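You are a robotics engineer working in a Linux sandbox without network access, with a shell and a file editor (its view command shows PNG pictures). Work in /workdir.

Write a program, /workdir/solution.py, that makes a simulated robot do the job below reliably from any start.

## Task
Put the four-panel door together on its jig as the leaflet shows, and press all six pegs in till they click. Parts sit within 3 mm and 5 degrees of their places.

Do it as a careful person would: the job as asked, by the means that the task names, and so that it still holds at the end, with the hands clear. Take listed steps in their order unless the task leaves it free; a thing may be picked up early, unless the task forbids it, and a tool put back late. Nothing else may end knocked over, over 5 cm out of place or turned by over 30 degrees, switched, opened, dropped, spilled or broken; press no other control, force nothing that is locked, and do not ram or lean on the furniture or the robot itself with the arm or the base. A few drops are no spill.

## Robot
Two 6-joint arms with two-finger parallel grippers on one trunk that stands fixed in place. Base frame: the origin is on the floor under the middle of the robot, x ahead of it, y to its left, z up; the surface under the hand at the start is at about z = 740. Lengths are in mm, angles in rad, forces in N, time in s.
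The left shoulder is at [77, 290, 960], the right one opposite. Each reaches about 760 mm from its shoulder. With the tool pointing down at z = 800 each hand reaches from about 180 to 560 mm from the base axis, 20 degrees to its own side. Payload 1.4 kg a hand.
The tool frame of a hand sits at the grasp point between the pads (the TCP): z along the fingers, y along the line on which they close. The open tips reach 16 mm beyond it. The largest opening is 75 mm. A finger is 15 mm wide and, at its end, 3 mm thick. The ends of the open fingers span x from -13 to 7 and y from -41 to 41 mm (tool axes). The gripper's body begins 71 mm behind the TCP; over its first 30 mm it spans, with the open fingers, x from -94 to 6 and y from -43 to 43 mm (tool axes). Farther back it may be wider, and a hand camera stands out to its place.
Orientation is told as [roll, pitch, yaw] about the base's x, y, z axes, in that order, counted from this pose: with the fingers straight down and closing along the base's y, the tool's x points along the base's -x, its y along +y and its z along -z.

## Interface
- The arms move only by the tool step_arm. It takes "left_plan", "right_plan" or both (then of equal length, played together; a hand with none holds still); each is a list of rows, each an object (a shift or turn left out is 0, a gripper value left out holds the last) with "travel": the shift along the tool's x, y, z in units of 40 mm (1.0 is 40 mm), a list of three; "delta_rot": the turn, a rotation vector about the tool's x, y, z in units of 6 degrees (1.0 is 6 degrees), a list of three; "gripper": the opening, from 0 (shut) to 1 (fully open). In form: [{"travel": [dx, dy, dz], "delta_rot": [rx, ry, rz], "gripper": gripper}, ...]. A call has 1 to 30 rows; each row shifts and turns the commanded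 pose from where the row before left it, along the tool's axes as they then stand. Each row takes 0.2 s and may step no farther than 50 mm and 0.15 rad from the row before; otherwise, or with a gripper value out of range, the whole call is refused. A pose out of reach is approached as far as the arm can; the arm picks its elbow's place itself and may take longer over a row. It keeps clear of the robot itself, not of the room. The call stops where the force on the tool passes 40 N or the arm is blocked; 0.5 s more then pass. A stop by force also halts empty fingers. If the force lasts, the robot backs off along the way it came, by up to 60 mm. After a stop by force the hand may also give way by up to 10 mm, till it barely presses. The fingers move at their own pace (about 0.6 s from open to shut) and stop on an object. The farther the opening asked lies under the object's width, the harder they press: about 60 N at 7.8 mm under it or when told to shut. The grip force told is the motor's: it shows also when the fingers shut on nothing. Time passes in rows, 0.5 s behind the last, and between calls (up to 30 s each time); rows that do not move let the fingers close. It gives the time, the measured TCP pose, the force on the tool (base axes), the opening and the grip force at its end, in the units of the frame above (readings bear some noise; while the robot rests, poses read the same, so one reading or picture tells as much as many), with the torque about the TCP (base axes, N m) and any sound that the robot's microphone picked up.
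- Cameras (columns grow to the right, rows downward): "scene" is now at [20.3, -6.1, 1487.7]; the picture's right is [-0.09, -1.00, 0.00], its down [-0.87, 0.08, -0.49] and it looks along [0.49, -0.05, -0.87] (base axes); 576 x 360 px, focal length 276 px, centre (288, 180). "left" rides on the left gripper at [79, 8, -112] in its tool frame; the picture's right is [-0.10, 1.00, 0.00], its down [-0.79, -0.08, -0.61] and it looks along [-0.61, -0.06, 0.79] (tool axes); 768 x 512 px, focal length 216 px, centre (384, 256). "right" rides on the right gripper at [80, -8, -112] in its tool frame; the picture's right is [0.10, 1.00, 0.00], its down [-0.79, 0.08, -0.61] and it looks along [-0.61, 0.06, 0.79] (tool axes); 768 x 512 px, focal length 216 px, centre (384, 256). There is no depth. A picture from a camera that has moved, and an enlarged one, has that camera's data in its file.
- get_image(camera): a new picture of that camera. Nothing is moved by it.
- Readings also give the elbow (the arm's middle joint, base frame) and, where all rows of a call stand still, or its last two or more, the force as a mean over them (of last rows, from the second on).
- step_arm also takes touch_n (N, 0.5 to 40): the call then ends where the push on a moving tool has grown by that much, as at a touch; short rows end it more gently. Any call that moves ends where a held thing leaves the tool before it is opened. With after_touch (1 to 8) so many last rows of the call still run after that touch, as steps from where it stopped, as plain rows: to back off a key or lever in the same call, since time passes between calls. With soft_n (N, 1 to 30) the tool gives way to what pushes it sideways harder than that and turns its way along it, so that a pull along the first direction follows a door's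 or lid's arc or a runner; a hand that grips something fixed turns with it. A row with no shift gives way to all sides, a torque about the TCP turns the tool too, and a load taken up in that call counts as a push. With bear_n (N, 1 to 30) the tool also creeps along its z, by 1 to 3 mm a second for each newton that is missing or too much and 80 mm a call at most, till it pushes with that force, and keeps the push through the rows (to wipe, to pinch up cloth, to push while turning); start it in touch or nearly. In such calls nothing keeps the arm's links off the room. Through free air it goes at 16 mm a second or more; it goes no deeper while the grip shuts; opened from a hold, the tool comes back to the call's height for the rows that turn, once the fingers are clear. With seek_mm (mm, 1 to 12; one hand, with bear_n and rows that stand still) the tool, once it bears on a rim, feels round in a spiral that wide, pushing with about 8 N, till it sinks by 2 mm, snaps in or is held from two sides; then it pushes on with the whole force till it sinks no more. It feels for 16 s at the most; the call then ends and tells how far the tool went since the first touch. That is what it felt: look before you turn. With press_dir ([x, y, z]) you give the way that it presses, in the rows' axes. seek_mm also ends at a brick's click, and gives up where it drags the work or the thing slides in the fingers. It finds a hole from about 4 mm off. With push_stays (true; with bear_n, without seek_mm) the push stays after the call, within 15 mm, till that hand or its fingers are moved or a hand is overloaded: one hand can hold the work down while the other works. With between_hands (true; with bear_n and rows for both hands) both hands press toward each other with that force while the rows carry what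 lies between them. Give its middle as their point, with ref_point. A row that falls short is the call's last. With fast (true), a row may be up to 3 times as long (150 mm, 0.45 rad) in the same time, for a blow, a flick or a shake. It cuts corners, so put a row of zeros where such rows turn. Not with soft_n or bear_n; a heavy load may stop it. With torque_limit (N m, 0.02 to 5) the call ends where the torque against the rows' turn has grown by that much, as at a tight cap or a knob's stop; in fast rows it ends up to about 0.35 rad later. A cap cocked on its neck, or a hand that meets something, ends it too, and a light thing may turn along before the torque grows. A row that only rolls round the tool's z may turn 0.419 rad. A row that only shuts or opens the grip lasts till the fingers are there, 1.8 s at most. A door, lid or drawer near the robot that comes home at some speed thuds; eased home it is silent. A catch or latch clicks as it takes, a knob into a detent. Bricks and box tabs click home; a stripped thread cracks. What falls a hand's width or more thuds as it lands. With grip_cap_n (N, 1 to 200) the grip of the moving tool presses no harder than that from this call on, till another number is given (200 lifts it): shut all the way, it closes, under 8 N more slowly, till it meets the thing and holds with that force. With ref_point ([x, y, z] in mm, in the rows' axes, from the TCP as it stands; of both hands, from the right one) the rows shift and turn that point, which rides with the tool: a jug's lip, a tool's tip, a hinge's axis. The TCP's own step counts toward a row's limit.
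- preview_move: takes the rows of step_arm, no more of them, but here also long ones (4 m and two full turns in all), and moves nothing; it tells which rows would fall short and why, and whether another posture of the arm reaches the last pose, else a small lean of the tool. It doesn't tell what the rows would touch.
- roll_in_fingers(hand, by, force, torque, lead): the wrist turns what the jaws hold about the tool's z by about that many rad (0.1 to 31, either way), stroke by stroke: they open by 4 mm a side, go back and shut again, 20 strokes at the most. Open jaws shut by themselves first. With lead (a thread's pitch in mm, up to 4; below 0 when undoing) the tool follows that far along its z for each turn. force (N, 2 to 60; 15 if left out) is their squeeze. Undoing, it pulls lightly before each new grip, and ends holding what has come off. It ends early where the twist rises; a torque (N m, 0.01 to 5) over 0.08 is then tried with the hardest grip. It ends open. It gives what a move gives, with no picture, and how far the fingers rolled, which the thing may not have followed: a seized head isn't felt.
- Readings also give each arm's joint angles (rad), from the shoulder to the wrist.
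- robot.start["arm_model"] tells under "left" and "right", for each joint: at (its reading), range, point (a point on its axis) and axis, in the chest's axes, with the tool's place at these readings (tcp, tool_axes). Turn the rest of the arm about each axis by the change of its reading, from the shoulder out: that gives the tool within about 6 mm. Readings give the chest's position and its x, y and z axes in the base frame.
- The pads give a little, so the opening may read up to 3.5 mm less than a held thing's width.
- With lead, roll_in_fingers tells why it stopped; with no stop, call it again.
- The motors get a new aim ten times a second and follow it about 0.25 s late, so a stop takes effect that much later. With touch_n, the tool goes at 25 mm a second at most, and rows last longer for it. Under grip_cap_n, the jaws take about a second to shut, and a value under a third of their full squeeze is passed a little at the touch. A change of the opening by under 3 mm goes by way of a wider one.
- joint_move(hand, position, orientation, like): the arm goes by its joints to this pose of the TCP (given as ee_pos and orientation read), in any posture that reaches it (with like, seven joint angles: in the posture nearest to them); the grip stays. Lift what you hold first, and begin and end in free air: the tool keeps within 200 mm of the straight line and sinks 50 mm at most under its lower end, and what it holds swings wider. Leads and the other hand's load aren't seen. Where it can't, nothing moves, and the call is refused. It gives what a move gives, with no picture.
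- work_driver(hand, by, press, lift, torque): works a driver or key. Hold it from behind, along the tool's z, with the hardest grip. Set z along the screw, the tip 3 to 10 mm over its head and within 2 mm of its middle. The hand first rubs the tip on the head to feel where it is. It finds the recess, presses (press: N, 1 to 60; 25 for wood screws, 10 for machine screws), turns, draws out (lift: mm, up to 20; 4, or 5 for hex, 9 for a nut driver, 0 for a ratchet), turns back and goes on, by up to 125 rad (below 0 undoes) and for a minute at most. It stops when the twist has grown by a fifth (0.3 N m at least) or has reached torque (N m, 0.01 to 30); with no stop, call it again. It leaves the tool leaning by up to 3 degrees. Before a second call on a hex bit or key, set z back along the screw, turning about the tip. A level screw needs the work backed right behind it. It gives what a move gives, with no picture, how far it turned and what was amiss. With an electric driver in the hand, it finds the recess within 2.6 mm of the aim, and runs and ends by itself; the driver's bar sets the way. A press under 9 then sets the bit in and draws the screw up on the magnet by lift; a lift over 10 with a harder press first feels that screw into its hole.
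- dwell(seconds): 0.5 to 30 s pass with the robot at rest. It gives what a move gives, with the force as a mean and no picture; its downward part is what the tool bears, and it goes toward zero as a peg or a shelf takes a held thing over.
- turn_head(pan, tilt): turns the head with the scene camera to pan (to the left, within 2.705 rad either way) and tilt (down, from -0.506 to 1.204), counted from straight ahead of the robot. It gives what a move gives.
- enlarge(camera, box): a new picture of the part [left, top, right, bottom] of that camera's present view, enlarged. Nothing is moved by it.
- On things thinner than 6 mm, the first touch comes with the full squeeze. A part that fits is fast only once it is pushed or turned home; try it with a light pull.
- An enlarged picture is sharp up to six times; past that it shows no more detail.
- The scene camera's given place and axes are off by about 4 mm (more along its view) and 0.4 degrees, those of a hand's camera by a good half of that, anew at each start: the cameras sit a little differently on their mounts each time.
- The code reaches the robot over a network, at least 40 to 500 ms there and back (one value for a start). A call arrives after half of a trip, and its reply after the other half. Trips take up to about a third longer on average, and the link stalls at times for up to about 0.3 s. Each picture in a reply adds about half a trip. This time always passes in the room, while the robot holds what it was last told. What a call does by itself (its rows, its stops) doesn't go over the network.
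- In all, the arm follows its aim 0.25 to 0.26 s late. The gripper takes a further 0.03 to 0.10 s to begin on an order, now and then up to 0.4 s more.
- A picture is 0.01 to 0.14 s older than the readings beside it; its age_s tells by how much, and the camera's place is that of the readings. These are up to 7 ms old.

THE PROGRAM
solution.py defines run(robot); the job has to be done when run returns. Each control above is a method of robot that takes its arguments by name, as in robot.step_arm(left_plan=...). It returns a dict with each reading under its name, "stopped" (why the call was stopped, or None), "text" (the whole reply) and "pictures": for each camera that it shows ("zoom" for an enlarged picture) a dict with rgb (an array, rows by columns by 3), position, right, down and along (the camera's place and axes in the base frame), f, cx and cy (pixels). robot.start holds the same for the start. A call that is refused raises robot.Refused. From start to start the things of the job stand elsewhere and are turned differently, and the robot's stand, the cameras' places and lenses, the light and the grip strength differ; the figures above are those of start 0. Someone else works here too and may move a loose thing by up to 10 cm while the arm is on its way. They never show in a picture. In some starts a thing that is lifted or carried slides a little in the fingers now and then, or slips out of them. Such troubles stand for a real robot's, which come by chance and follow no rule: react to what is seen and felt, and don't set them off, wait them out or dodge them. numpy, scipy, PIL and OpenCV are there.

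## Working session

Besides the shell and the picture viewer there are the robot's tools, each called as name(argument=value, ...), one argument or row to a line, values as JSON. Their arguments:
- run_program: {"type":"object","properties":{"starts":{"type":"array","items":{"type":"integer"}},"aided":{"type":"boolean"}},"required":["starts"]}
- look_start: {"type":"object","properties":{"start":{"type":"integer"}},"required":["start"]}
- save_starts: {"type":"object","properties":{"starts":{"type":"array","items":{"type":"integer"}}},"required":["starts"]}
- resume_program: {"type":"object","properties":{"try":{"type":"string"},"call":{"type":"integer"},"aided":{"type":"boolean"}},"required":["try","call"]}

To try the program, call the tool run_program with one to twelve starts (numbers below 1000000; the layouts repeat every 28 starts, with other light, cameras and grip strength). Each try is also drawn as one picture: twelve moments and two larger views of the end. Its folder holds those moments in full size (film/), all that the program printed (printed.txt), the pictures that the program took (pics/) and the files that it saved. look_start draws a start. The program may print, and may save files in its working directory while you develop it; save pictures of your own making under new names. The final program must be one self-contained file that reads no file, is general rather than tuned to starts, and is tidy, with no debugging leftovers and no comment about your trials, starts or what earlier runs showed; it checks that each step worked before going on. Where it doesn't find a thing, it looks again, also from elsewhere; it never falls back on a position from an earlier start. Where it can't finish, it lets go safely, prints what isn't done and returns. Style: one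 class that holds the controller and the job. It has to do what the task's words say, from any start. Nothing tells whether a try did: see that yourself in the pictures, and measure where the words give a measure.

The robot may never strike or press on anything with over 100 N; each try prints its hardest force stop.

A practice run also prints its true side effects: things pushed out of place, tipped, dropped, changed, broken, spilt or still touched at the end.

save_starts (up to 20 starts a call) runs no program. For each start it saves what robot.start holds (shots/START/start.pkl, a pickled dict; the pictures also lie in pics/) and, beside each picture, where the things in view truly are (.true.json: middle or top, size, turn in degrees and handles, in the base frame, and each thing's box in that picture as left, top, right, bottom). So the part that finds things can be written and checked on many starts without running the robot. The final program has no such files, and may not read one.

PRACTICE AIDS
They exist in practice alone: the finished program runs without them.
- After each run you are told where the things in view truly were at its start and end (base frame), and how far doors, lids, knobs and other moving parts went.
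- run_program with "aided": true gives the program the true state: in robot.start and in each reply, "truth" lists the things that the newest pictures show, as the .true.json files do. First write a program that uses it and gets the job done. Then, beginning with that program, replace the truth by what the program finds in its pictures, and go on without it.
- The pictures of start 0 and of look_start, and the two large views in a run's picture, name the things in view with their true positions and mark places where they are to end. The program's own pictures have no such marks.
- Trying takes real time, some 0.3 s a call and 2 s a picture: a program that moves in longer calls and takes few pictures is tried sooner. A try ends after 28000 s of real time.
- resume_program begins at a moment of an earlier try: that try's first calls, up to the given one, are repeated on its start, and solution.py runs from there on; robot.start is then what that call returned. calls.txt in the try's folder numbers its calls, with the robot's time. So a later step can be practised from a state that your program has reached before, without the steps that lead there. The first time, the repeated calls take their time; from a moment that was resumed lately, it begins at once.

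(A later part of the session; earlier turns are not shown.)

```bash
cd /workdir && cat src/70_handle.py
```

```text
    # ---------------------------------------------------------------- handling parts

    def use(self, arm):
        """Clear the way for an arm."""
        for other in self.arms.values():
            if other is not arm and not other.parked:
                self.park(other)

    def loose(self, kind):
        return [t for t in self.things if t.kind == kind and not t.placed]

    def sight(self, arm, part, **options):
        """Look at a part that has to be in view."""
        tool = self.look(arm, [part], **options)
        if tool is None or not self.seen(part):
            if part.kind != "peg":
                self.forget(part)
            raise Setback("the %s isn't where it was" % part.kind)
        return tool

    def approach(self, arm, part, place, opening, heights):
        """Come down toward a TCP pose given in a part's axes, looking at the part from each height."""
        self.use(arm)
        self.travel(arm, self.above(arm, part.pose @ place, heights[0]), grip=opening)
        self.sight(arm, part)
        planned = None
        for _ in range(3):
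            goal = part.pose @ place
            if self.room(arm, goal) < .01 or self.clearance(goal[None], opening, part)[0] < 0:
                break
            if planned is not None and np.linalg.norm(twist(planned, goal) * LEVER) < 10:
                return tool
            self.glide(arm, self.above(arm, goal, heights[1]))
            planned, tool = goal, self.sight(arm, part)
        raise Setback("the %s lies differently" % part.kind)

    def pick(self, arm, part, grasp):
        """Grip a part and measure how it sits in the fingers."""
        width = GRASPS[part.kind].width
        self.approach(arm, part, grasp, width + SPARE_OPENING, (65, 22))
        self.glide(arm, part.pose @ grasp, stride=10)
        self.settle(arm, part.pose @ grasp, 1.5, 3)
        self.set_grip(arm, 0, grip_cap_n=GRASPS[part.kind].force)
        if not -4.5 < arm.width - width < 2.5:
            raise Setback("the fingers missed the %s" % part.kind)
        self.look(arm, [part])
        arm.held, arm.grasp, arm.origin = part, inv(self.tool(arm)) @ part.pose, part.pose
        part.rides, part.fallen, part.doubt = True, False, RESTING

    def let_go(self, arm, level, spare):
        """Open the fingers from a part that rests at this height, and rise."""
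        part, tool = arm.held, self.tool(arm)
        T = tool @ arm.grasp
        self.set_grip(arm, arm.width + spare)
        part.pose, part.rides, arm.held = flat(*T[:2, 3], level, yaw_of(T)), False, None
        self.glide(arm, self.above(arm, tool, 30), stride=10, free=False)

    def put_down(self, arm, spot):
        part = arm.held
        self.use(arm)
        self.travel(arm, self.above(arm, spot @ inv(arm.grasp), 25))
        self.look(arm)
        self.glide(arm, moved(spot, [0, 0, -2]) @ inv(arm.grasp), stride=8, free=False)
        self.let_go(arm, spot[2, 3], SPARE_OPENING)
        self.look(arm, [part])

    def lay_open(self, part):
        """Move a part to where it can be seen from all sides."""
        cost = self.grasp_costs(part, [part.pose])
        if not np.isfinite(cost.min()):
            return self.nudge(part) if part.fallen else self.fetch(part)
        side, way = np.unravel_index(cost.argmin(), cost.shape)
        arm = self.arms[HANDS[side]]
        self.pick(arm, part, GRASPS[part.kind].poses[way])
        self.release(arm)

    def bring(self, kind, uses):
        """Pick up a part, by way of the table if need be. Returns the arm and the place that the part is for.

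        uses tells for a part what each arm and grasp costs at each place.
        """
        for _ in range(9):
            costs = [(self.grasp_costs(part, [part.pose]).min(), part) for part in self.loose(kind)]
            handy = [part for cost, part in sorted(costs, key=lambda pair: pair[0]) if np.isfinite(cost)]
            far = [part for cost, part in costs if not np.isfinite(cost)]
            if kind == "rail" and handy and handy[0].groove is None:
                if not self.inspect(handy[0]):
                    self.lay_open(handy[0])
                continue
            routes = (self.route(part, uses(part)) for part in handy)
            route = next((route for route in routes if np.isfinite(route.cost)), None)
            if route is None and not far:
                for part in handy:
                    part.groove = None
                raise Setback("no fitting %s can be found and gripped" % kind)
            if route is None:
                self.fetch(min(far, key=lambda part: part.pose[0, 3]))
                continue
            self.trace("route", route.slot, route.cost, route.arm.name, route.part.pose[:2, 3], route.grasp[:3, 3], route.grasp[:3, 2],
                       route.spot is not None and (route.spot[:2, 3], yaw_of(route.spot)))
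            arm, part = route.arm, route.part
            self.pick(arm, part, route.grasp)
            if route.spot is None:
                arm.grasp, arm.origin = [arm.grasp, arm.origin] @ flat(0, 0, 0, route.turn)
                part.groove = part.groove and part.groove * round(np.cos(route.turn))
                return arm, route.slot
            self.put_down(arm, route.spot)
        raise Setback("the %s can't be gripped the right way" % kind)

    def held_at(self, arm, lead, x, y, yaw, z, force):
        """The TCP's goal for a point lead of the held part to be at (x, y) on the jig and bear on it; yaw in degrees."""
        T = self.jig.pose @ flat(x, y, BOARD + z, np.radians(yaw))
        return self.bearing(arm, T @ inv(arm.grasp @ flat(*lead)), self.jig.pose[:3, :2] @ force, apply(T, (0, 0, THICK / 2)))

    def on_jig(self, part, point=(0, 0, 0)):
        return apply(inv(self.jig.pose) @ part.pose, point)

    def rails(self):
        """The rails on the jig, from right to left."""
        return sorted((t for t in self.things if t.kind == "rail" and t.placed), key=lambda t: self.on_jig(t)[1])

    def stile(self):
        return next(t for t in self.things if t.kind == "stile")

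    def caught(self, part, slot):
        """Whether a part lies in line with its place, and so far in that it can be pushed home."""
        T = inv(self.jig.pose) @ part.pose
        x, y, z = T[:3, 3]
        return CAUGHT[part.kind] < x < slot[1] + 5 and abs(y - slot[2]) < 10 and z < BOARD + 6 and abs(T[1, 0]) < .12

    def enter_rail(self, arm, slot):
        """Put one corner of the tenon into the mortise, bring it to that side, then straighten and push."""
        part, (_, home, y) = arm.held, slot

        def goal(x, aside, yaw=0, z=-1, force=(0, 0)):
            return self.held_at(arm, (RAIL_END, 0), x, y + aside, yaw, z, force)

        self.travel(arm, goal(-24, 3, 8, 28))
        self.look(arm)
        for low, force in ((-1.5, .7), (-1, 1.5), (-3, 2), (0, 3), (-5, 3)):
            self.glide(arm, goal(-22, 3, 8, 7))
            self.look(arm)
            self.glide(arm, goal(-17, 3, 8, low - 3.5), goal(8, 3, 8, low, (force, 0)), stride=4, free=False)
            self.glide(arm, goal(8, 2, 8, low, (force, 0)), goal(8, -6, 8, low, (force, -2 * force)),
                       goal(12, -5, 2, low, (force, -force)), goal(18, -3, force=(force, 0)), goal(27, 0, force=(force, 0)),
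                       stride=4, free=False)
            self.look(arm, learn=False)
            self.trace("rail", part, force)
            if 10 < home - self.on_jig(part)[0] < 14:
                self.glide(arm, goal(22, 0, force=(3, 0)), stride=4, free=False)
                self.look(arm, learn=False)
                self.trace("rail again", part)
            if self.caught(part, slot):
                self.glide(arm, goal(22 - max(home - self.on_jig(part)[0], 0), 0, -np.sign(y)), stride=3, free=False)
                self.let_go(arm, TABLE_Z + BOARD, 12)
                return
            self.glide(arm, goal(-15, 0, 0, 0), stride=6, free=False)
        raise Setback("the rail's tenon doesn't go in")

    def enter_between_rails(self, arm, slot):
        """Lead a panel or muntin in between the rails' tenons, outer corner first, and on into the grooves."""
        part, side = arm.held, int(np.sign(slot[2]))
        lead, rails = 27.3 if part.kind == "panel" else 4.6, [self.rails()[k] for k in (1, 1 + side)]

        def goal(x, y, yaw=0, z=0, force=0):
            return self.held_at(arm, (lead, 0), x, y, -side * yaw, z, (force, 0))

        self.travel(arm, goal(-146, slot[2], 6, 28))
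        self.look(arm, rails)
        for low, force in ((0, 0), (-2, .7), (0, 1.5), (-4, 2)):
            self.glide(arm, goal(-145, slot[2], 6, 7))
            self.look(arm, rails)
            inner, outer = (self.on_jig(rail, (-RAIL_END, 0, 0)) for rail in rails)
            play = side * (outer[1] - inner[1]) - 2 * (TENON_SIDE + TONGUE_SIDE)
            first = outer[1] - side * (TENON_SIDE + TONGUE_SIDE + max(3, play / 2))
            middle = inner[1] + side * (TENON_SIDE + TONGUE_SIDE + max(2, play / 2))
            x = max(inner[0], outer[0])
            self.trace("play", inner, outer, play)
            self.glide(arm, goal(x - 11, first, 6, low - 1.5), stride=5, free=False)
            self.glide(arm, goal(x + 1, first, 6, low), goal(x + 1, middle + side, 6, low), goal(x + 10, middle, 0, low - 1.5),
                       goal(x + 17, middle, 0, low - 1.5, force), stride=3, free=False)
            self.look(arm, rails, learn=False)
            self.trace("between", part, *rails)
            if self.on_jig(part, (lead, 0, 0))[0] > x + 5:
                self.glide(arm, goal(-84, (2 * middle + slot[2]) / 3, 0, low - 1.5, force), stride=3, free=False)
                self.look(arm, rails, learn=False)
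                self.trace("entered", part, *rails)
            if self.caught(part, slot):
                self.let_go(arm, TABLE_Z + BOARD, 8)
                return
            self.glide(arm, goal(-143, middle, 0, 0), stride=6, free=False)
        raise Setback("the %s doesn't go in between the rails" % part.kind)

    def enter_stile(self, arm, slot):
        """Tap the stile aslant onto the three tenons, one after the other. Each that is in follows it sideways."""
        part, rails = arm.held, self.rails()
        side = 1 if inv(arm.grasp)[1, 3] > 0 else -1
        taps = {k: iter(enumerate(TAPS)) for k in (-side, 0, side)}
        slants, drift = {-side: (4, 4), 0: (4, 3.2), side: (2.6, 0)}, 0

        def tenon(k):
            return self.on_jig(rails[k + 1], (-RAIL_END, 0, 0))

        def mortise(k):
            return self.on_jig(part, (17, k * RAIL_PITCH, 0)) - tenon(k)

        def goal(k, depth, aside, slant, z=-.5, force=(0, 0)):
            return self.held_at(arm, (17, k * RAIL_PITCH), *tenon(k)[:2] + (depth, aside), side * slant, z, force)

        self.travel(arm, goal(-side, -8, 0, 4, 25))
        self.look(arm, rails)
        self.glide(arm, goal(-side, -6, 0, 4, 6))
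        self.look(arm, rails)
        self.glide(arm, goal(-side, -6, 0, 4, -1.5), stride=5, free=False)
        while (k := next((k for k in taps if mortise(k)[0] < 8.3), None)) is not None:
            count, (aside, sweep) = next(taps[k], (None, (0, 0)))
            if count is None:
                raise Setback("the stile doesn't go onto the tenons")
            (slant, last), y, sweep = slants[k], aside + drift, side * sweep
            self.glide(arm, goal(k, min(mortise(k)[0], 3), y - sweep, slant, force=(-.6, 0)), goal(k, 9, y - sweep, slant),
                       goal(k, 9, y + sweep, slant, force=(.5, sweep / 3)),
                       goal(k, 11.5, y + sweep / 2, last, force=(min(1.5 + count / 2, 5), 0)), stride=2.5, free=False)
            self.look(arm, rails, learn=False)
            self.trace("tapped", k, count, aside, sweep, round(drift, 1), mortise(k), part, [round(tenon(j)[1], 1) for j in (-1, 0, 1)])
            drift -= 0 if sweep else np.clip(.7 * (mortise(k)[1] - aside), -3, 3)
        self.glide(arm, goal(0, 11, -tenon(0)[1], 0), stride=2.5, free=False)
        self.look(arm, learn=False)
        self.let_go(arm, TABLE_Z + BOARD, 6)

    def vantages(self, x, y):
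        """Bring a hand's camera over a point of the jig, in one way after the other."""
        ways = [(arm, self.jig.pose @ grasp_pose(x, y, yaw, tilt, 70), abs(yaw) + 2 * abs(tilt - .2) + 3 * arm.parked)
                for arm in self.arms.values() for yaw in (0, -.5, .5) for tilt in (.2, .4, .6)]
        ways.sort(key=lambda way: way[2] + .15 / np.clip(self.room(*way[:2]), 1e-3, .3))
        for arm, goal, _ in ways[:3]:
            self.use(arm)
            self.travel(arm, goal, grip=75)
            yield arm
        raise Setback("the door can't be made out")

    def overlook(self, targets, x=-95, y=0):
        """Look at things on the jig from above a point of it; from elsewhere too if they don't show."""
        for arm in self.vantages(x, y):
            if self.look(arm, targets) is not None and all(self.seen(t) for t in targets):
                return

    def seek(self, arm, part, guesses):
        """Look for a part on the jig at one pose after the other. Returns whether it was found."""
        before = part.pose
        for part.pose in guesses:
            if self.look(arm, [part] + self.rails()) is not None and self.seen(part):
                return True
        part.pose = before
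        return False

    def push_stance(self, start, end, level):
        """The cost, the arm and the first TCP pose of the best way to move the shut fingertips over the jig."""
        way = np.r_[end - start, 0]
        poses = np.array([grasp_pose(0, 0, np.arctan2(way[1], way[0]) + turn, tilt, 4 + level)
                          for turn in (np.pi / 2, -np.pi / 2) for tilt in np.arange(-.3, .65, .1)])
        poses[:, :2, 3] = start - 12 * poses[:, :2, 2]
        poses, ends = self.jig.pose @ poses, self.jig.pose @ pose(way) @ poses
        awkward = 4 / np.clip(self.clearance(poses, 0), .1, 6) + 4 * (np.tile(np.arange(-.3, .65, .1), 2) - .2) ** 2
        cost = np.array([awkward + .15 / np.clip(self.room(arm, np.array([poses, ends])).min(0), 1e-3, .3) + 2 * arm.parked
                         for arm in self.arms.values()])
        side, k = np.unravel_index(cost.argmin(), cost.shape)
        return cost.min(), self.arms[HANDS[side]], poses[k]

    def push(self, start, end, targets, missing=None, level=BOARD):
        """Move the shut fingertips from start to end, both in the jig's axes, and lift them again.

        With missing, a function that tells how far the work has yet to go, they creep on till it is there.
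        """
        start, end = np.array(start, float), np.array(end, float)
        cost, arm, first = self.push_stance(start, end, level)
        ahead = unit(end - start)

        def tips(at, z=0):
            return moved(first, self.jig.pose[:3, :3] @ np.r_[at - start, z])

        self.trace("push", arm.name, first[:3, 2], cost)
        self.use(arm)
        self.travel(arm, tips(start, 22), grip=0)
        self.look(arm, targets)
        self.glide(arm, tips(start), stride=10)
        self.glide(arm, tips(end), stride=4, free=False)
        for _ in range(10 if missing else 0):
            self.look(arm, targets, learn=False)
            self.trace("creep", end, missing(), *targets)
            if missing() < .4 or not all(self.seen(t) for t in targets):
                break
            end = end + ahead * np.clip(.7 * missing(), .8, 1.5)
            self.glide(arm, tips(end), free=False)
        self.glide(arm, tips(end - 12 * ahead), tips(end - 12 * ahead, 35), stride=10, free=False)
        return arm

    def nudge(self, part):
        """Push a fallen part off what it leans on, the way that leaves it lowest and most level."""
        others, yaw, options = self.without(part), yaw_of(part.pose), []
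        outline = apply(part.pose, SHAPES[part.kind].edges[:, :3])
        for angle, length in itertools.product(yaw + np.arange(8) * np.pi / 4, (25, 50)):
            axes = flat(*part.pose[:2, 3], TABLE_Z, angle)
            local = apply(inv(axes), outline)
            met = local[abs(local[:, 1]) < 5]
            rear, top = met[:, 0].min(), met[met[:, 0] < met[:, 0].min() + 12, 2].max()
            lane = apply(axes, [(x, y, 0) for x in np.arange(rear - 17, rear + length, 3) for y in (-8, 0, 8)])
            level = self.ground(lane, others).max() - TABLE_Z
            rests = [self.rested(part.kind, *apply(axes, (x, 0, 0))[:2], yaw, others) for x in np.linspace(0, length, 5)]
            heights = np.array([T[2, 3] for T in rests]) - TABLE_Z
            if level < top - 6 and np.diff(heights).max() < 2:
                start, end = apply(inv(self.jig.pose) @ axes, [(rear - 12, 0, 0), (rear + length - 3, 0, 0)])[:, :2]
                cost = self.push_stance(start, end, level)[0] + heights[-1] / 4 + 30 * np.linalg.norm(rests[-1][2, :2])
                cost += length * (1 + 2 * np.cos(angle)) / 50
                options.append((cost, start, end, level, rests[-1]))
        cost, start, end, level, rest = min(options, key=lambda option: option[0], default=[np.inf] * 5)
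        self.trace("nudge", cost, start, end, level)
        if cost > 55:
            raise Setback("the fallen %s can neither be gripped nor pushed" % part.kind)
        self.push(start, end, [part], level=level)
        part.pose = rest
        self.forget(part)
        self.survey()

    def seat(self, part):
        """Push a part along the jig till it sits in its place."""
        _, home, y = part.placed
        rear = SHAPES[part.kind].corners[:, 0].max() + 3
        spots = (-90, 90) if part.kind == "stile" else (0,)
        for extra in (8, 12, 16, 22, None):
            backs = [self.on_jig(part, (0, spot, 0)) for spot in spots]
            short = [home - back[0] for back in backs]
            part.seated = max(short) < (1 if part.kind in ("stile", "rail") else 2)
            if part.seated:
                return
            if extra is None:
                raise Setback("the %s doesn't go home" % part.kind)
            x, aside, _ = backs[np.argmax(short)] if min(short) < 1 else self.on_jig(part)
            pusher = self.push((x - rear - 8, aside), (home - rear + extra, aside), [part])
            way = twist(part.pose, self.jig.pose @ flat(home, y, BOARD))
            guesses = [moved(part.pose, way * share) for share in np.linspace(1, 0, int(max(short) / 15) + 2)]
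            any(self.seek(arm, part, guesses) for arm in itertools.chain([pusher], self.vantages(home, y)))
            self.trace("pushed", part, *self.rails())

    def close_rails(self):
        """Push the end rails in against the panels, so that the three tenons stand as the stile's mortises do."""
        rails = self.rails()
        self.overlook(rails)
        for side in (1, -1):
            rail = rails[1 + side]
            splay = side * (self.on_jig(rail, (-RAIL_END, 0, 0)) - self.on_jig(rails[1], (-RAIL_END, 0, 0)))[1] - RAIL_PITCH
            self.trace("splay", side, splay, *rails)
            if splay > 1.5:
                self.push((-98, self.on_jig(rail, (-42, 0, 0))[1] + side * 28), (-98, side * (RAIL_PITCH + 16.6)), [rail])
                self.overlook(rails)

    def square(self, within):
        """Push the loose stile along itself till the door is square within so many mm."""
        stile = self.stile()
        for _ in range(4):
            self.overlook([stile], -110)
            x, y, _ = self.on_jig(stile)
            self.trace("square", stile)
            if abs(y) < within:
                return
            side = np.sign(y)
            self.push((x, y + side * 141), (x, y + side * 133), [stile], lambda: side * self.on_jig(stile)[1])
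        if abs(y) > 2:
            raise Setback("the door stays out of square")
```

```bash
cd /workdir && cat src/75_fetch.py src/80_pegs.py
```

```text
    # ---------------------------------------------------------------- pushing far parts within reach

    @staticmethod
    def pusher(kind, rake=None):
        """The shut fingertips as a means to push, or the far end of the stile, held at the TCP pose rake.

        Its axes lie on the table, x pointing outward. It has stances for pushes to the right and to the left,
        and three outlines, as complex numbers: the least and the most that meets a part, and what must clear it.
        """
        if rake is None:
            leans = np.arange(-.3, .8, .15)
            stances = np.array([[pose(turn=(0, -lean, 0)) @ DOWN @ flat(0, 0, 0, turn) for lean in leans]
                                for turn in (-np.pi / 2, np.pi / 2)])
            stances[..., :3, 3] = (0, 0, 5) - stances[..., :3, :3] @ (.75, 0, 16)
            return SimpleNamespace(rake=False, stances=stances, awkward=.2 * abs(leans - .2), slants=(.45, 1.57, 2.7),
                                   outlines=[-np.linspace(0, length, 3) + 0j for length in (0, 8, 16)], radius=5,
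                                   opening=0, edges=np.zeros((0, 3)))
        side = -np.sign(rake[1, 3])
        hold = inv(flat(0, side * 129, 0, side * np.pi / 2)) @ rake
        pitches = np.arange(.22, .72, .06)
        stances = np.array([[pose((0, 0, -1), (0, pitch, 0)) @ hold for pitch in pitches]] * 2)
        lengths = (16, 34, 75) if kind == "panel" else (26, 52, 75)
        return SimpleNamespace(
            rake=True, stances=stances, awkward=pitches - .22, slants=(.95, 1.57, 2.2), radius=3, opening=34,
            outlines=[(np.linspace(0, -length, 7)[:, None] + (14j, -14j)).ravel() for length in lengths],
            edges=apply(inv(hold), [(x, y, 0) for x in range(5, -240, -14) for y in (-17, 17)]))

    def stance_costs(self, arm, pusher, places, heading, left, part):
        """The TCP poses with the pusher at places in each stance, and what a push costs there."""
        poses = flats(places.real, places.imag, TABLE_Z, heading)[..., None, :, :] @ pusher.stances[left]
        room = np.minimum(self.room(arm, poses) / .2, 1)
        near = room > .45
        room[near] = np.minimum(room[near], self.clearance(poses[near], pusher.opening, part, False, pusher.edges) / 10)
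        return poses, np.where(room > .45, 2 - room + pusher.awkward, 100)

    def strokes(self, kind, pusher, headings, yaws):
        """Straight pushes of a part that lies at the origin at these yaws, each with two ways it may turn out."""
        heading, left, slant, share = (a.ravel() for a in np.meshgrid(
            range(len(headings)), (0, 1), pusher.slants, np.linspace(-.8, .8, 5), indexing="ij"))
        facing = np.exp(1j * headings[heading])
        way, axes = facing * np.exp(1j * slant * (2 * left - 1)), np.exp(1j * yaws)[:, None]
        corners = SHAPES[kind].corners
        half, spread = corners[:, :2].max(0), np.linalg.norm(corners[corners[:, 2] == 0][0, :2])

        def gap(z):
            return self.distance(kind, np.stack([z.real, z.imag, np.full(z.shape, 9)], -1)) - pusher.radius

        breadth = abs((way / axes).imag) * half[0] + abs((way / axes).real) * half[1]
        start = way * (1j * share * breadth - 180) - facing * pusher.outlines[0].mean()
        for _ in range(20):
            start += way * np.maximum(gap((start[..., None] + facing[:, None] * pusher.outlines[2]) / axes[..., None]).min(-1) - 8, 0)
        points = np.array([(start + aside * way)[..., None] + facing[:, None] * outline
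                           for aside, outline in zip((-3j, 3j), pusher.outlines)])
        shift, yaw, ends = np.zeros(points.shape[:-1], complex), np.zeros(points.shape[:-1]) + yaws[:, None], []
        for length in range(1, 121):
            axes = np.exp(1j * yaw)
            at = (points + (way * length - shift)[..., None]) / axes[..., None]
            at = np.take_along_axis(at, gap(at).argmin(-1)[..., None], -1)[..., 0]
            normal = np.exp(1j * np.angle(gap(at - .5) - gap(at + .5) + 1j * (gap(at - .5j) - gap(at + .5j))))
            lever = 1j * (at + pusher.radius * normal) / spread
            sticking = way / axes - lever * (way / axes * lever.conj()).real / (1 + abs(lever) ** 2)
            force = normal * np.exp(1j * np.clip(np.angle(sticking / normal), -FRICTION_ANGLE, FRICTION_ANGLE))
            spin = (force * lever.conj()).real
            size = np.maximum(-gap(at), 0) / np.maximum(((force + lever * spin) / normal).real, .3)
            shift, yaw = shift + size * force * axes, yaw + size * spin / spread
            if length in (25, 45, 75, 120):
                ends.append((heading, left, start, start + way * length, shift, yaw))
        return SimpleNamespace(**{name: np.concatenate(column, -1) for name, column in zip(
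            ("heading", "left", "start", "end", "shift", "yaw"), zip(*ends))})

    @staticmethod
    def cells(chart, x, y, shift=0j, yaw=0):
        """Where in a chart's flattened tables the poses lie that are so far from x and y."""
        (nx, ny, turns), corner = chart.blocked.shape, chart.places[0, 0]
        i, j = (np.clip(np.rint(d / 10), 0, n - 1).astype(np.int32)
                for d, n in ((x + shift.real - corner.real, nx), (y + shift.imag - corner.imag, ny)))
        return i * ny * turns + np.rint(np.multiply(yaw, turns / np.pi)).astype(np.int32) % turns + j * turns

    def stroke_costs(self, chart, strokes, x, y, yaws):
        """The cost of every push of the part at these poses."""
        table = (2 * strokes.heading + strokes.left).astype(np.int32) * chart.places.size
        cost = np.maximum(*[chart.costs.take(self.cells(chart, x, y, at) // chart.blocked.shape[2] + table)
                            for at in (strokes.start, strokes.end)])
        halfway = self.cells(chart, x, y, strokes.shift.mean(0) / 2, (yaws[:, None] + strokes.yaw.mean(0)) / 2)
        return cost + abs(strokes.end - strokes.start).astype(np.float32) / 200 + chart.blocked.take(halfway)

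    def push_chart(self, arm, pusher, part):
        """For the poses round a part: how many pushes it takes from there till it can be gripped."""
        x, y = part.pose[0, 3] + np.arange(-140, 101, 10)[:, None], part.pose[1, 3] + np.arange(-380, 381, 10)
        yaws = np.arange(18) * np.pi / 18
        poses = flats(x[..., None], y[:, None], TABLE_Z, yaws)
        half = SHAPES[part.kind].corners[:, :2].max(0)
        rim = np.array([(a * half[0], b * half[1], 6, 1) for a in (-1, -.5, 0, .5, 1) for b in (-1, -.5, 0, .5, 1)
                        if max(abs(a), abs(b)) == 1])
        gap = self.gaps((poses @ rim.T).swapaxes(-1, -2)[..., :3], part).min(-1)
        chart = SimpleNamespace(
            arm=arm, rake=pusher.rake, places=x + 1j * y, blocked=np.clip(6 - gap, 0, 12).astype(np.float32) / 2,
            headings=np.arctan2(*(part.pose[:3, 3] - arm.base)[1::-1]) + np.arange(-2, 3) * .33 - .2 * arm.side * pusher.rake)
        chart.blocked[[0, -1]] = chart.blocked[:, [0, -1]] = 30
        chart.costs = np.array([self.stance_costs(arm, pusher, chart.places, heading, left, part)[1].min(-1)
                                for heading in chart.headings for left in (0, 1)], np.float32)
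        ready, ways = np.zeros(gap.shape, bool), GRASPS[part.kind]
        for taker, grasp in itertools.product(self.arms.values(), ways.poses[ways.handy]):
            tried = ~ready & (gap > 0) & (abs(chart.places - complex(*taker.base[:2])) < 720)[..., None]
            tried[tried] = self.room(taker, poses[tried] @ grasp) > .15
            ready[tried] = self.clearance(poses[tried] @ grasp, ways.width + SPARE_OPENING, part) > 4
        strokes, x, y = self.strokes(part.kind, pusher, chart.headings, yaws), x[..., None, None], y[:, None, None]
        cost = self.stroke_costs(chart, strokes, x, y, yaws)
        first, second = (self.cells(chart, x, y, *outcome) for outcome in zip(strokes.shift, strokes.yaw))
        steps = np.where(ready, 0, 30.0)
        for _ in range(20):
            chart.steps = gaussian_filter(steps + chart.blocked, .6, mode=("nearest", "nearest", "wrap")).astype(np.float32)
            steps = np.array([(c + (chart.steps.take(a) + chart.steps.take(b)) / 2).min(-1) for c, a, b in zip(cost, first, second)])
            steps = np.where(ready, 0, np.minimum(steps, 30))
        chart.cost = steps.take(self.cells(chart, *part.pose[:2, 3], yaw=yaw_of(part.pose))) + 3 * pusher.rake
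        return chart

    def best_chart(self, part):
        """The chart of the arm and the means by which a part is soonest fetched."""
        charts, ways = [], GRASPS["stile"]
        for rake, arm in itertools.product((None, ways.poses[ways.rakes][0]), self.arms.values()):
            distance = np.linalg.norm(part.pose[:2, 3] - arm.base[:2])
            if distance < 700 if rake is None else (500 < distance < 820 and part.kind != "stile" and self.loose("stile")):
                charts.append(self.push_chart(arm, self.pusher(part.kind, rake), part))
                self.trace("chart", arm.name, charts[-1].rake, round(float(charts[-1].cost), 1))
                if charts[-1].cost < 5:
                    break
        if not charts:
            raise Setback("the %s lies beyond reach" % part.kind)
        return min(charts, key=lambda chart: chart.cost)

    def best_stroke(self, chart, pusher, part):
        """The TCP poses along the most useful push, its heading, and the pose in which it should leave the part."""
        (x, y), yaws = part.pose[:2, 3], np.array([yaw_of(part.pose)])
        strokes = self.strokes(part.kind, pusher, chart.headings, yaws)
        goals, yaw = complex(x, y) + strokes.shift[:, 0], strokes.yaw[:, 0]
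        at = (goals - chart.places[0, 0]) / 10
        cost = self.stroke_costs(chart, strokes, x, y, yaws)[0] + np.mean(map_coordinates(
            chart.steps, [at.real, at.imag, yaw * 18 / np.pi], order=1, mode="grid-wrap"), 0)
        cost[(abs(strokes.shift[:, 0]) + 30 * abs(yaw - yaws)).mean(0) < 10] = np.inf
        for k in np.argsort(cost)[:60]:
            line, heading = complex(x, y) + np.linspace(strokes.start[0, k], strokes.end[0, k], 7), chart.headings[strokes.heading[k]]
            poses, costs = self.stance_costs(chart.arm, pusher, line, heading, strokes.left[k], part)
            poses = poses[:, costs.max(0).argmin()]
            if max(cost[k], costs.max(0).min()) < 30 and self.clearance(poses[:1], pusher.opening, None, False, pusher.edges)[0] > 2:
                self.trace("stroke", round(float(cost[k]), 1), line[[0, -1]].view(float), round(np.degrees(heading)), costs.max(0).argmin(), round(costs.max(0).min(), 2))
                return poses, heading, flat(goals[:, k].mean().real, goals[:, k].mean().imag, TABLE_Z, yaw[:, k].mean())
        raise Setback("the %s can't be pushed within reach" % part.kind)

    def stroke(self, arm, part, poses, heading):
        """Come in from the robot's side, lower the pusher beside a part, push, and leave the same way."""
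        inward, ahead = -140 * np.array([np.cos(heading), np.sin(heading), 0]), unit(poses[-1, :3, 3] - poses[0, :3, 3])
        self.use(arm)
        self.travel(arm, self.above(arm, moved(poses[0], inward * bool(arm.held)), 65), grip=0)
        self.look(arm)
        self.glide(arm, self.above(arm, poses[0], 60), self.above(arm, poses[0], 26))
        planned = part.pose
        self.look(arm, [part])
        poses = flat(*part.pose[:2, 3] - planned[:2, 3]) @ poses
        self.glide(arm, poses[0], stride=8, free=False)
        self.trace("lowered", twist(poses[0], self.tool(arm)) * (1, 1, 1, 57, 57, 57))
        self.glide(arm, *poses[1:], stride=8, free=False)
        short = (poses[-1, :3, 3] - self.tool(arm)[:3, 3]) @ ahead
        self.trace("pushed", twist(poses[-1], self.tool(arm)) * (1, 1, 1, 57, 57, 57))
        back = moved(poses[-1], -10 * ahead)
        clear = self.above(arm, back, 60)
        self.glide(arm, moved(poses[-1], ahead * np.clip(short, 0, 15)), back, clear,
                   moved(clear, inward * bool(arm.held)), stride=12, free=False)

    def fetch(self, part):
        """Push a part that can't be gripped where it lies, stroke by stroke, till it can."""
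        chart, expected = self.best_chart(part), part.pose
        arm = chart.arm
        if chart.rake:
            costs = np.where(GRASPS["stile"].rakes & np.array([[other is arm] for other in self.arms.values()]), 0, np.inf)
            self.bring("stile", lambda stile: {(None, 0): costs})
        for count in range(16):
            if count or chart.rake:
                self.survey()
                part = min(self.loose(part.kind), key=lambda t: np.linalg.norm(t.pose[:3, 3] - expected[:3, 3]), default=None)
                if part is None:
                    raise Setback("a part is lost from sight")
                self.trace("stroked", part.pose[:2, 3], round(np.degrees(yaw_of(part.pose))), twist(expected, part.pose)[:2],
                           round(np.degrees(wrap(2 * (yaw_of(part.pose) - yaw_of(expected))) / 2)))
            if self.grasp_costs(part, [part.pose]).min() < 4 + count / 2:
                break
            poses, heading, expected = self.best_stroke(chart, self.pusher(part.kind, inv(arm.grasp) if arm.held else None), part)
            self.stroke(arm, part, poses, heading)
        if arm.held:
            self.release(arm)

    # ---------------------------------------------------------------- pegs

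    def peg_stances(self, arm, point, peg):
        """For each tilt of the fingers, the least cost of holding the peg at a point, and the heading for it."""
        headings = np.arctan2(*(point - arm.base)[1::-1]) + np.arange(-1, 1.1, .25)
        poses = np.array([flat(*point, yaw) @ peg_grasp(tilt) for tilt in PEG_TILTS for yaw in headings])
        room = np.minimum(self.room(arm, poses), self.room(arm, flat(0, 0, 22) @ poses))
        gap = self.clearance(poses, 22, peg)
        cost = np.where((room > .04) & (gap > 1), .15 / np.clip(room, .01, .3) + 2 / np.clip(gap, 1, 6), np.inf)
        cost = cost.reshape(len(PEG_TILTS), -1) + (headings - headings.mean()) ** 2
        return cost.min(1), headings[cost.argmin(1)]

    def peg_route(self, mouth):
        """The best arm, peg and grasp for a hole, with the headings at the peg and at the hole."""
        routes = []
        begun = [peg for peg in self.loose("peg") if np.linalg.norm(peg.pose[:2, 3] - mouth[:2]) < 8]
        for arm in self.arms.values():
            there, leave = self.peg_stances(arm, mouth - (0, 0, HOLE_DEPTH), begun[0] if begun else None)
            for peg in begun or self.loose("peg"):
                here, take = self.peg_stances(arm, peg.pose[:3, 3], peg)
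                cost = here + there + 4 * (PEG_TILTS - .25) ** 2 + .2 * arm.parked - arm.side * peg.pose[0, 3] / 1000
                k = cost.argmin()
                routes.append((cost[k], arm, peg, peg_grasp(PEG_TILTS[k]), take[k], leave[k]))
        if not routes or not np.isfinite(min(r[0] for r in routes)):
            raise Setback("no peg can be brought to the hole")
        return min(routes, key=lambda r: r[0])[1:]

    def draw_peg(self, arm, peg, grasp, heading):
        """Grip a standing peg and pull lightly. Returns whether it came out."""
        def goal():
            return flat(*peg.pose[:3, 3], heading) @ grasp

        self.use(arm)
        self.travel(arm, self.above(arm, goal(), 50), grip=22)
        self.sight(arm, peg)
        self.glide(arm, self.above(arm, goal(), 18))
        self.sight(arm, peg, around=apply(peg.pose, (0, 0, 22)))
        self.glide(arm, goal(), stride=6)
        self.settle(arm, goal(), 1.8, 6)
        self.set_grip(arm, 0, grip_cap_n=45)
        tool = self.look(arm)
        if tool is None or not 4 < arm.width < 9:
            raise Setback("the fingers missed the peg")
        arm.held, peg.rides, arm.grasp = peg, True, inv(tool) @ flat(*peg.pose[:3, 3], heading)
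        arm.origin = peg.pose
        self.trace("peg grasp", inv(arm.grasp)[:3, 3] - grasp[:3, 3], arm.width)
        self.glide(arm, self.above(arm, tool, 22), stride=4, free=False)
        self.trace("peg drawn", self.tool(arm)[2, 3] - tool[2, 3], arm.force)
        return self.tool(arm)[2, 3] > tool[2, 3] + 9

    def mouth(self, hole):
        """The middle of a hole's rim."""
        if hole[1] > 0:
            return apply(self.jig.pose, (*hole[1:], DOOR_TOP))
        return apply(self.stile().pose, (17 - HOLE_INSET, hole[2], THICK))

    def sink_peg(self, arm, hole, heading):
        """Feel the held peg into a hole and press it down. Returns whether it clicked."""
        peg, clicks = arm.held, self.clicks

        def goal(x, y, z):
            return flat(*self.mouth(hole), heading) @ flat(x, y, z) @ inv(arm.grasp)

        self.use(arm)
        self.travel(arm, goal(0, 0, 20))
        self.sight(arm, peg, around=self.mouth(hole) + (0, 0, 22), zoom=4)
        self.trace("peg grasp", arm.grasp[:3, 3], arm.grasp[:3, 2], arm.width)
        for x, y in ((0, 0), (-1, 0), (-2.5, 0), (2.5, 0), (0, 2), (0, -2), (-5, 0), (5, 0)):
            self.glide(arm, goal(x, y, 5), stride=5, free=False)
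            self.look(arm, [self.stile()] * (hole[1] < 0), around=self.mouth(hole))
            self.settle(arm, goal(x, y, 4), 1, 2)
            self.glide(arm, goal(x, y, -HOLE_DEPTH), stride=2.5, free=False)
            self.look(arm, learn=False)
            self.trace("peg at", x, y, peg.pose[:3, 3] - self.mouth(hole), arm.force, self.stile())
            if peg.pose[2, 3] < self.mouth(hole)[2] - 3.5:
                break
        else:
            raise Setback("the peg doesn't find its hole")
        for force in (8, 12, 16, 20, 24):
            if self.clicks == clicks:
                self.press(arm, force)
                self.trace("pressed", force, arm.force)
        return self.clicks > clicks

    def set_peg(self, hole):
        """Bring a peg to a hole and press it till it clicks. One that stays silent is tried with a pull."""
        for _ in range(4):
            arm = next((arm for arm in self.arms.values() if arm.held), None)
            loose = True
            if arm is None:
                arm, peg, grasp, take, arm.heading = self.peg_route(self.mouth(hole))
                self.trace("peg route", arm.name, peg.pose[:3, 3], grasp[:3, 2], take, arm.heading)
                in_door = np.linalg.norm(peg.pose[:2, 3] - self.mouth(hole)[:2]) < 8
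                loose = self.draw_peg(arm, peg, grasp, take) or not in_door
            fast = not loose or self.sink_peg(arm, hole, arm.heading)
            peg = arm.held
            self.play(arm, [arm.read])
            self.set_grip(arm, 18)
            peg.pose, peg.rides, arm.held = flat(*self.mouth(hole) - (0, 0, HOLE_DEPTH)), False, None
            peg.placed = hole if fast else None
            self.glide(arm, self.above(arm, self.tool(arm), 25), stride=6, free=False)
            if fast:
                return
            self.trace("NO CLICK")
        raise Setback("the peg doesn't click")
```

```bash
cd /workdir && cat src/85_job.py exp/dev.py exp/full.py exp/e33.py build.py
```

```text
    # ---------------------------------------------------------------- the job

    def withdraw(self, arm):
        """Slide a held part back out of the door. One that is caught in its place, or sticks, is let go there."""
        part = arm.held
        self.look(arm, learn=False)
        slot = next((slot for slot in self.empty(SLOTS) if slot[0] == part.kind and self.caught(part, slot)), None)
        out = SLIDES[part.kind][0]
        if slot is None and self.on_jig(part)[0] > out:
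            self.glide(arm, moved(self.tool(arm), self.jig.pose[:3, 0] * (out - self.on_jig(part)[0])), stride=5, free=False)
            self.look(arm, learn=False)
        self.trace("withdrawn", part, slot)
        if self.on_jig(part)[0] > out + 12:
            arm.grasp = arm.grasp @ flat(0, 0, 0, np.pi * (part.pose[:3, 0] @ self.jig.pose[:3, 0] < 0))
            part.placed, part.fallen = slot, slot is None
            self.let_go(arm, TABLE_Z + BOARD, 8)

    def release(self, arm):
        """Put down what a hand still holds, or open it where it is, and lift it clear."""
        part = arm.held
        if part and arm.width < 2.5:
            self.lose(arm)
        if part is None:
            self.set_grip(arm, min(arm.width + 10, 75))
            return self.glide(arm, self.above(arm, self.tool(arm), 30), stride=10, free=False)
        part.pose = self.tool(arm) @ arm.grasp
        T = inv(self.jig.pose) @ part.pose
        if part.kind != "peg" and T[2, 3] < BOARD + 12 and -175 < T[0, 3] < 0 and abs(T[1, 3]) < 135 and abs(T[1, 0]) < .2:
            self.withdraw(arm)
        if arm.held:
            spots = self.free_spots(part)
            poses = spots @ inv(arm.grasp)
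            cost = .15 / np.clip(self.room(arm, poses), 1e-3, .3) + np.hypot(spots[:, 0, 3] - 350, spots[:, 1, 3]) / 200
            cost += 20 * (self.clearance(poses, arm.width + SPARE_OPENING, part, False) < 3)
            self.put_down(arm, spots[cost.argmin()] if cost.min() < 20 else arm.origin)

    def take_stock(self):
        """Free the hands, look over the table, and find out how the hands stand if that isn't known."""
        for arm in self.arms.values():
            keeps_peg = arm.held and arm.held.kind == "peg" and arm.width > 2.5
            if (arm.held or not arm.parked) and not keeps_peg:
                self.release(arm)
        for _ in range(3):
            self.survey()
            if not any(self.missing(kind) for kind in GRASPS):
                break
        for arm in self.arms.values():
            if not arm.oriented:
                self.find_bearings(arm)

    def persist(self, step, *arguments):
        """Do a step. After each setback, take stock and try again."""
        for attempt in range(10):
            try:
                if attempt:
                    self.take_stock()
                return step(*arguments)
            except Setback as setback:
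                self.trace("SETBACK", setback)
                reason = str(setback)
                print("Setback:", reason)
        raise Setback(reason)

    def find_bearings(self, arm):
        """Find out how a hand truly stands, by looks at the jig."""
        self.use(arm)
        found, arm.looks = 0, []
        for x, y, height in ((-110, 90, 100), (-150, 150, 70), (-160, 60, 130), (-120, 130, 150), (-140, 100, 60)):
            self.travel(arm, self.jig.pose @ grasp_pose(x, -y * arm.side, 0, .4, height))
            found += self.look(arm) is not None
            arm.oriented = found == 2
            if arm.oriented:
                return
        raise Setback("the %s hand's camera doesn't find the jig" % arm.name)

    def clear_work(self):
        """Take away the loose parts that lie on the jig, just before it, or on other things."""
        work = thing("room to work", self.jig.pose)
        for _ in range(6):
            parts = [t for kind in GRASPS for t in self.loose(kind) if t.fallen or self.apart(t, work) < 0]
            if not parts:
                return
            self.trace("clearing", *parts)
            self.lay_open(max(parts, key=lambda t: t.pose[2, 3]))
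        raise Setback("the jig can't be cleared")

    def add_part(self, stage):
        """Bring a part to one of the empty places of a stage and lead it in."""
        kind, slots = stage[0][0], self.empty(stage)
        self.clear_work()
        if not all(t.seated for t in self.things if t.placed) or not slots:
            return
        if kind == "stile":
            self.close_rails()
        arm, slot = self.bring(kind, lambda part: self.slot_costs(part, slots))
        part = arm.held
        {"rail": self.enter_rail, "stile": self.enter_stile}.get(kind, self.enter_between_rails)(arm, slot)
        part.placed = slot
        if kind == "rail":
            self.look(arm, [part])

    def empty(self, places):
        return [place for place in places if not any(t.placed == place for t in self.things)]

    def assemble(self):
        for arm in self.arms.values():
            self.persist(self.calibrate, arm)
        self.persist(self.take_stock)
        for stage in STAGES:
            while self.empty(stage):
                self.trace("=====", stage[0][0])
                self.persist(self.add_part, stage)
                for part in [t for t in self.things if t.placed and not t.seated]:
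                    self.persist(self.seat, part)
        self.persist(self.square, 1.5)
        for hole in self.empty(HOLES):
            self.trace("=====", hole)
            self.persist(self.set_peg, hole)
        self.persist(self.square, 1.2)

    def run(self):
        try:
            self.assemble()
            print("The door is together and pegged.")
        except (Setback, self.robot.Refused) as reason:
            print("Stopped: %s. Not in place: %s." % (reason, ", ".join(place[0] for place in self.empty(SLOTS + HOLES)) or "none"))
        for arm in self.arms.values():
            for step in [self.release] * bool(arm.held) + [self.park] * (not arm.parked):
                try:
                    step(arm)
                except (Setback, self.robot.Refused) as reason:
                    print("The %s hand isn't clear: %s." % (arm.name, reason))
import pickle,os,time,sys,json
np.set_printoptions(precision=1,suppress=True,linewidth=200)
class Proxy:
    def __init__(s,r,n=0): s._r=r; s.n=n; s.start=r.start; s.Refused=r.Refused; s.t=0; s.open_at=None
    def __getattr__(s,k):
        f=getattr(s._r,k)
        def g(**kw):
            if s.n>LIMIT: raise OverBudget()
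            if s.open_at and k=="step_arm":
                for plan in ("left_plan","right_plan"):
                    if plan in kw: kw[plan][max(len(kw[plan])-2,0)]["gripper"]=s.open_at
                s.open_at=None
            s.n+=1; r=f(**kw)
            if r.get("time_s"): s.t=r["time_s"]
            if r.get("stopped"): LOG("STOPPED",r["stopped"])
            if "short" in r["text"] or "reach" in r["text"]: LOG("TEXT",r["text"][:200].replace("\n"," | "))
            i=r["text"].find("heard")
            if i>=0: LOG("SOUND",r["text"][i:i+120].replace("\n"," | "),r.get("heard"))
            s.last=r
            return r
        return g
C=None; DUMP=False; LIMIT=1100
class OverBudget(Exception): pass
def LOG(*a):
    with open("log.txt","a") as f: print(f"[{C.robot.n if C else 0}]",*a,file=f)
def P6(T,ref=None):
    if ref is not None: T=inv(ref)@T
    e=Rotation.from_matrix(T[:3,:3]).as_euler("xyz",degrees=True)
    return "(%.1f %.1f %.1f | %.1f %.1f %.1f)"%(*T[:3,3],*e)
def draw(p,res,s=1):
    im=np.clip(255*(p['rgb'][:,:,::-1]/255.)**.8,0,255).astype(np.uint8)
    im=cv2.resize(im,None,fx=s,fy=s,interpolation=cv2.INTER_CUBIC)
    for e in res.edges:
        if e.picture is p:
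            for u,tr,er in zip(e.pixel,e.trust,e.error):
                c=(0,255,0) if tr>.2 and abs(er)<2.5*e.noise else (0,0,255) if tr>.2 else (255,128,0)
                cv2.circle(im,(int(u[0]*s*16-8),int(u[1]*s*16-8)),12,c,-1,cv2.LINE_AA,4)
    return im
def trace(self,what,*a):
    if what=="look":
        arm,pics,res,near,worked,d=a
        LOG("look",arm.name,"ok" if worked else "FAIL",d[:3],np.degrees(d[3:])," ".join(f"{t.kind[:2]}{'*' if t.rides else ''}:{t.found}/{t.shown}" for t in near if t.shown>9))
        if DUMP: pickle.dump(([{k:v for k,v in p.items() if k!='image'} for p in pics],self.gains[arm.name],res.camera,near,arm.mount,arm.width),open(f'l{self.robot.n:04d}.pkl','wb'))
        for k,p in enumerate(pics): cv2.imwrite(f"v{self.robot.n:04d}_{k}.jpg",draw(p,res),[1,85])
    else: LOG(what,*[x.kind[:2]+P6(x.pose,self.jig.pose) if hasattr(x,'kind') else x for x in a])
DoorAssembly.trace=trace
_play=DoorAssembly.play
def play(self,arm,poses,grip=None,**o):
    r=_play(self,arm,poses,grip,**o)
    with open("joints.txt","a") as f: print(self.robot.n,arm.side,int(bool(r["stopped"])),*np.r_[self.joints(arm,arm.command)[0],arm.q,arm.force,r[arm.name+"_moment"],np.delete(r[arm.name+"_joint angles"],2)].round(5).tolist(),file=f)
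    return r
DoorAssembly.play=play
_look=DoorAssembly.look
def look(self,arm,*a,**k):
    g=arm.grasp if arm.held else None; r=_look(self,arm,*a,**k)
    if g is not None and arm.held and np.linalg.norm(twist(g,arm.grasp)*(1,1,1,50,50,50))>2.5: LOG("SLID",arm.held.kind,twist(g,arm.grasp)*(1,1,1,57,57,57))
    return r
DoorAssembly.look=look
def checkpoint(c,name):
    r=c.robot; st={k:v for k,v in c.__dict__.items() if k!="robot"}
    pickle.dump((r.n,r.start,st),open(f"cp_{name}.pkl","wb")); LOG("checkpoint",name,"t=%.0f"%r.t)
def begin(robot,resume=None):
    global C
    if resume and robot.start["time_s"]>1:
        n,start,st=pickle.load(open(resume,"rb")); c=DoorAssembly.__new__(DoorAssembly); c.__dict__.update(st)
        c.robot=Proxy(robot,n); c.robot.start=start; C=c; return c,True
    C=c=DoorAssembly(Proxy(robot)); return c,False
def true_world(c):
    s=int(os.getcwd().split("start")[-1].split("_")[0])%28; T={}
    for cam in ('scene','left','right'):
        for t in json.load(open(f'/workdir/shots/{s}/pics/000_{cam}.true.json'))['things']: T[(t['name'],tuple(t['centre']))]=t
    tr=list(T.values()); pg=min([t for t in tr if 'peg' in t['name']],key=lambda t:t['centre'][0])['centre']
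    c.jig=thing('jig',flat(pg[0]+151,pg[1]+194,740)); c.things=[c.jig,thing('rack',flat(pg[0]+90,pg[1],740),RESTING)]
    c.things+=[thing('peg',flat(pg[0]+36*k,pg[1],744),RESTING*(1,1,0,0,0,0)) for k in range(6)]
    for t in tr:
        kind={'end rail':'rail','lock rail':'rail','short muntin':'muntin','raised panel':'panel','loose door stile':'stile'}.get(t['name'])
        if kind:
            o=thing(kind,flat(*t['centre'][:2],740,np.radians(t['yaw'])+(-np.pi/2 if kind=='rail' else np.pi/2)),RESTING); o.name=t['name']; o.groove=int(o.name=='end rail'); c.things.append(o)
def grasp_at(x,y,yaw,tilt,clear=3):
    z=clear+16*np.cos(tilt)+max(6.5*np.sin(tilt),-5*np.sin(tilt))
    return flat(x,y,z,yaw)@pose(turn=(0,-tilt,0))@DOWN
T0=time.time()
_map=DoorAssembly.map_table
def map_table(self):
    v=_map(self); cv2.imwrite(f"m{self.robot.n:04d}.jpg",np.clip(v.image[::-1,::-1,::-1],0,255).astype(np.uint8)); return v
DoorAssembly.map_table=map_table
_persist=DoorAssembly.persist
def persist(self,step,*a):
    r=_persist(self,step,*a)
    if step.__name__ in("seat","set_peg","take_stock","square"):
        self.cp=getattr(self,"cp",0)+1; checkpoint(self,"%02d"%self.cp); LOG("cpu %.0f wall %.0f"%(time.process_time(),time.time()-T0))
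    return r
DoorAssembly.persist=persist
def run(robot):
    c,res=begin(robot,RESUME)
    try: c.run()
    except OverBudget: print("OVER BUDGET")
RESUME=None; DUMP=False
# full run up to the pegs, with parts dropped on purpose during carries
RESUME=None; DUMP=False; LIMIT=800
RNG=np.random.default_rng(int(os.getcwd().split("start")[-1].split("_")[0])); DROPS=[0]
_travel=DoorAssembly.travel; _follow=DoorAssembly.follow
def travel(self,arm,goal,grip=None):
    self.drop=bool(arm.held) and arm.held.kind!="peg" and grip is None and DROPS[0]<5 and self.apart(thing(arm.held.kind,goal@arm.grasp),self.jig)<0 and RNG.random()<.45
    return _travel(self,arm,goal,grip)
def follow(self,arm,path,free=True,**o):
    if getattr(self,"drop",False):
        self.drop=False; DROPS[0]+=1
        near=[k for k,q in enumerate(path) if k>4 and min(self.apart(thing(arm.held.kind,self.forward(arm,q)@arm.grasp),t) for t in self.things if t is not arm.held)<0]
        k=int(RNG.choice(near or [len(path)-1]))
        if k>26: _follow(self,arm,path[:k-10],free=False); path=path[k-10:]; k=10
        self.robot.open_at=min((arm.width+14)/75,1); LOG("DROP",k,len(path))
        _follow(self,arm,path[:k+1],free=False); self.lose(arm)
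    return _follow(self,arm,path,free,**o)
DoorAssembly.travel=travel; DoorAssembly.follow=follow
def square(self,within): raise OverBudget()
DoorAssembly.square=square
def run(robot):
    c,res=begin(robot,RESUME)
    try: c.run()
    except OverBudget: print("END",c.robot.n)
import sys,glob
s="".join(open(f).read()+("\n\n" if '00_' in f else "") for f in sorted(glob.glob('src/[0-8]*.py')))
tail=open('exp/dev.py').read()+open(sys.argv[1]).read() if len(sys.argv)>1 else open('src/90_run.py').read()
open('solution.py','w').write(s.rstrip('\n')+"\n\n\n"+tail)
compile(open('solution.py').read(),'solution.py','exec')
```

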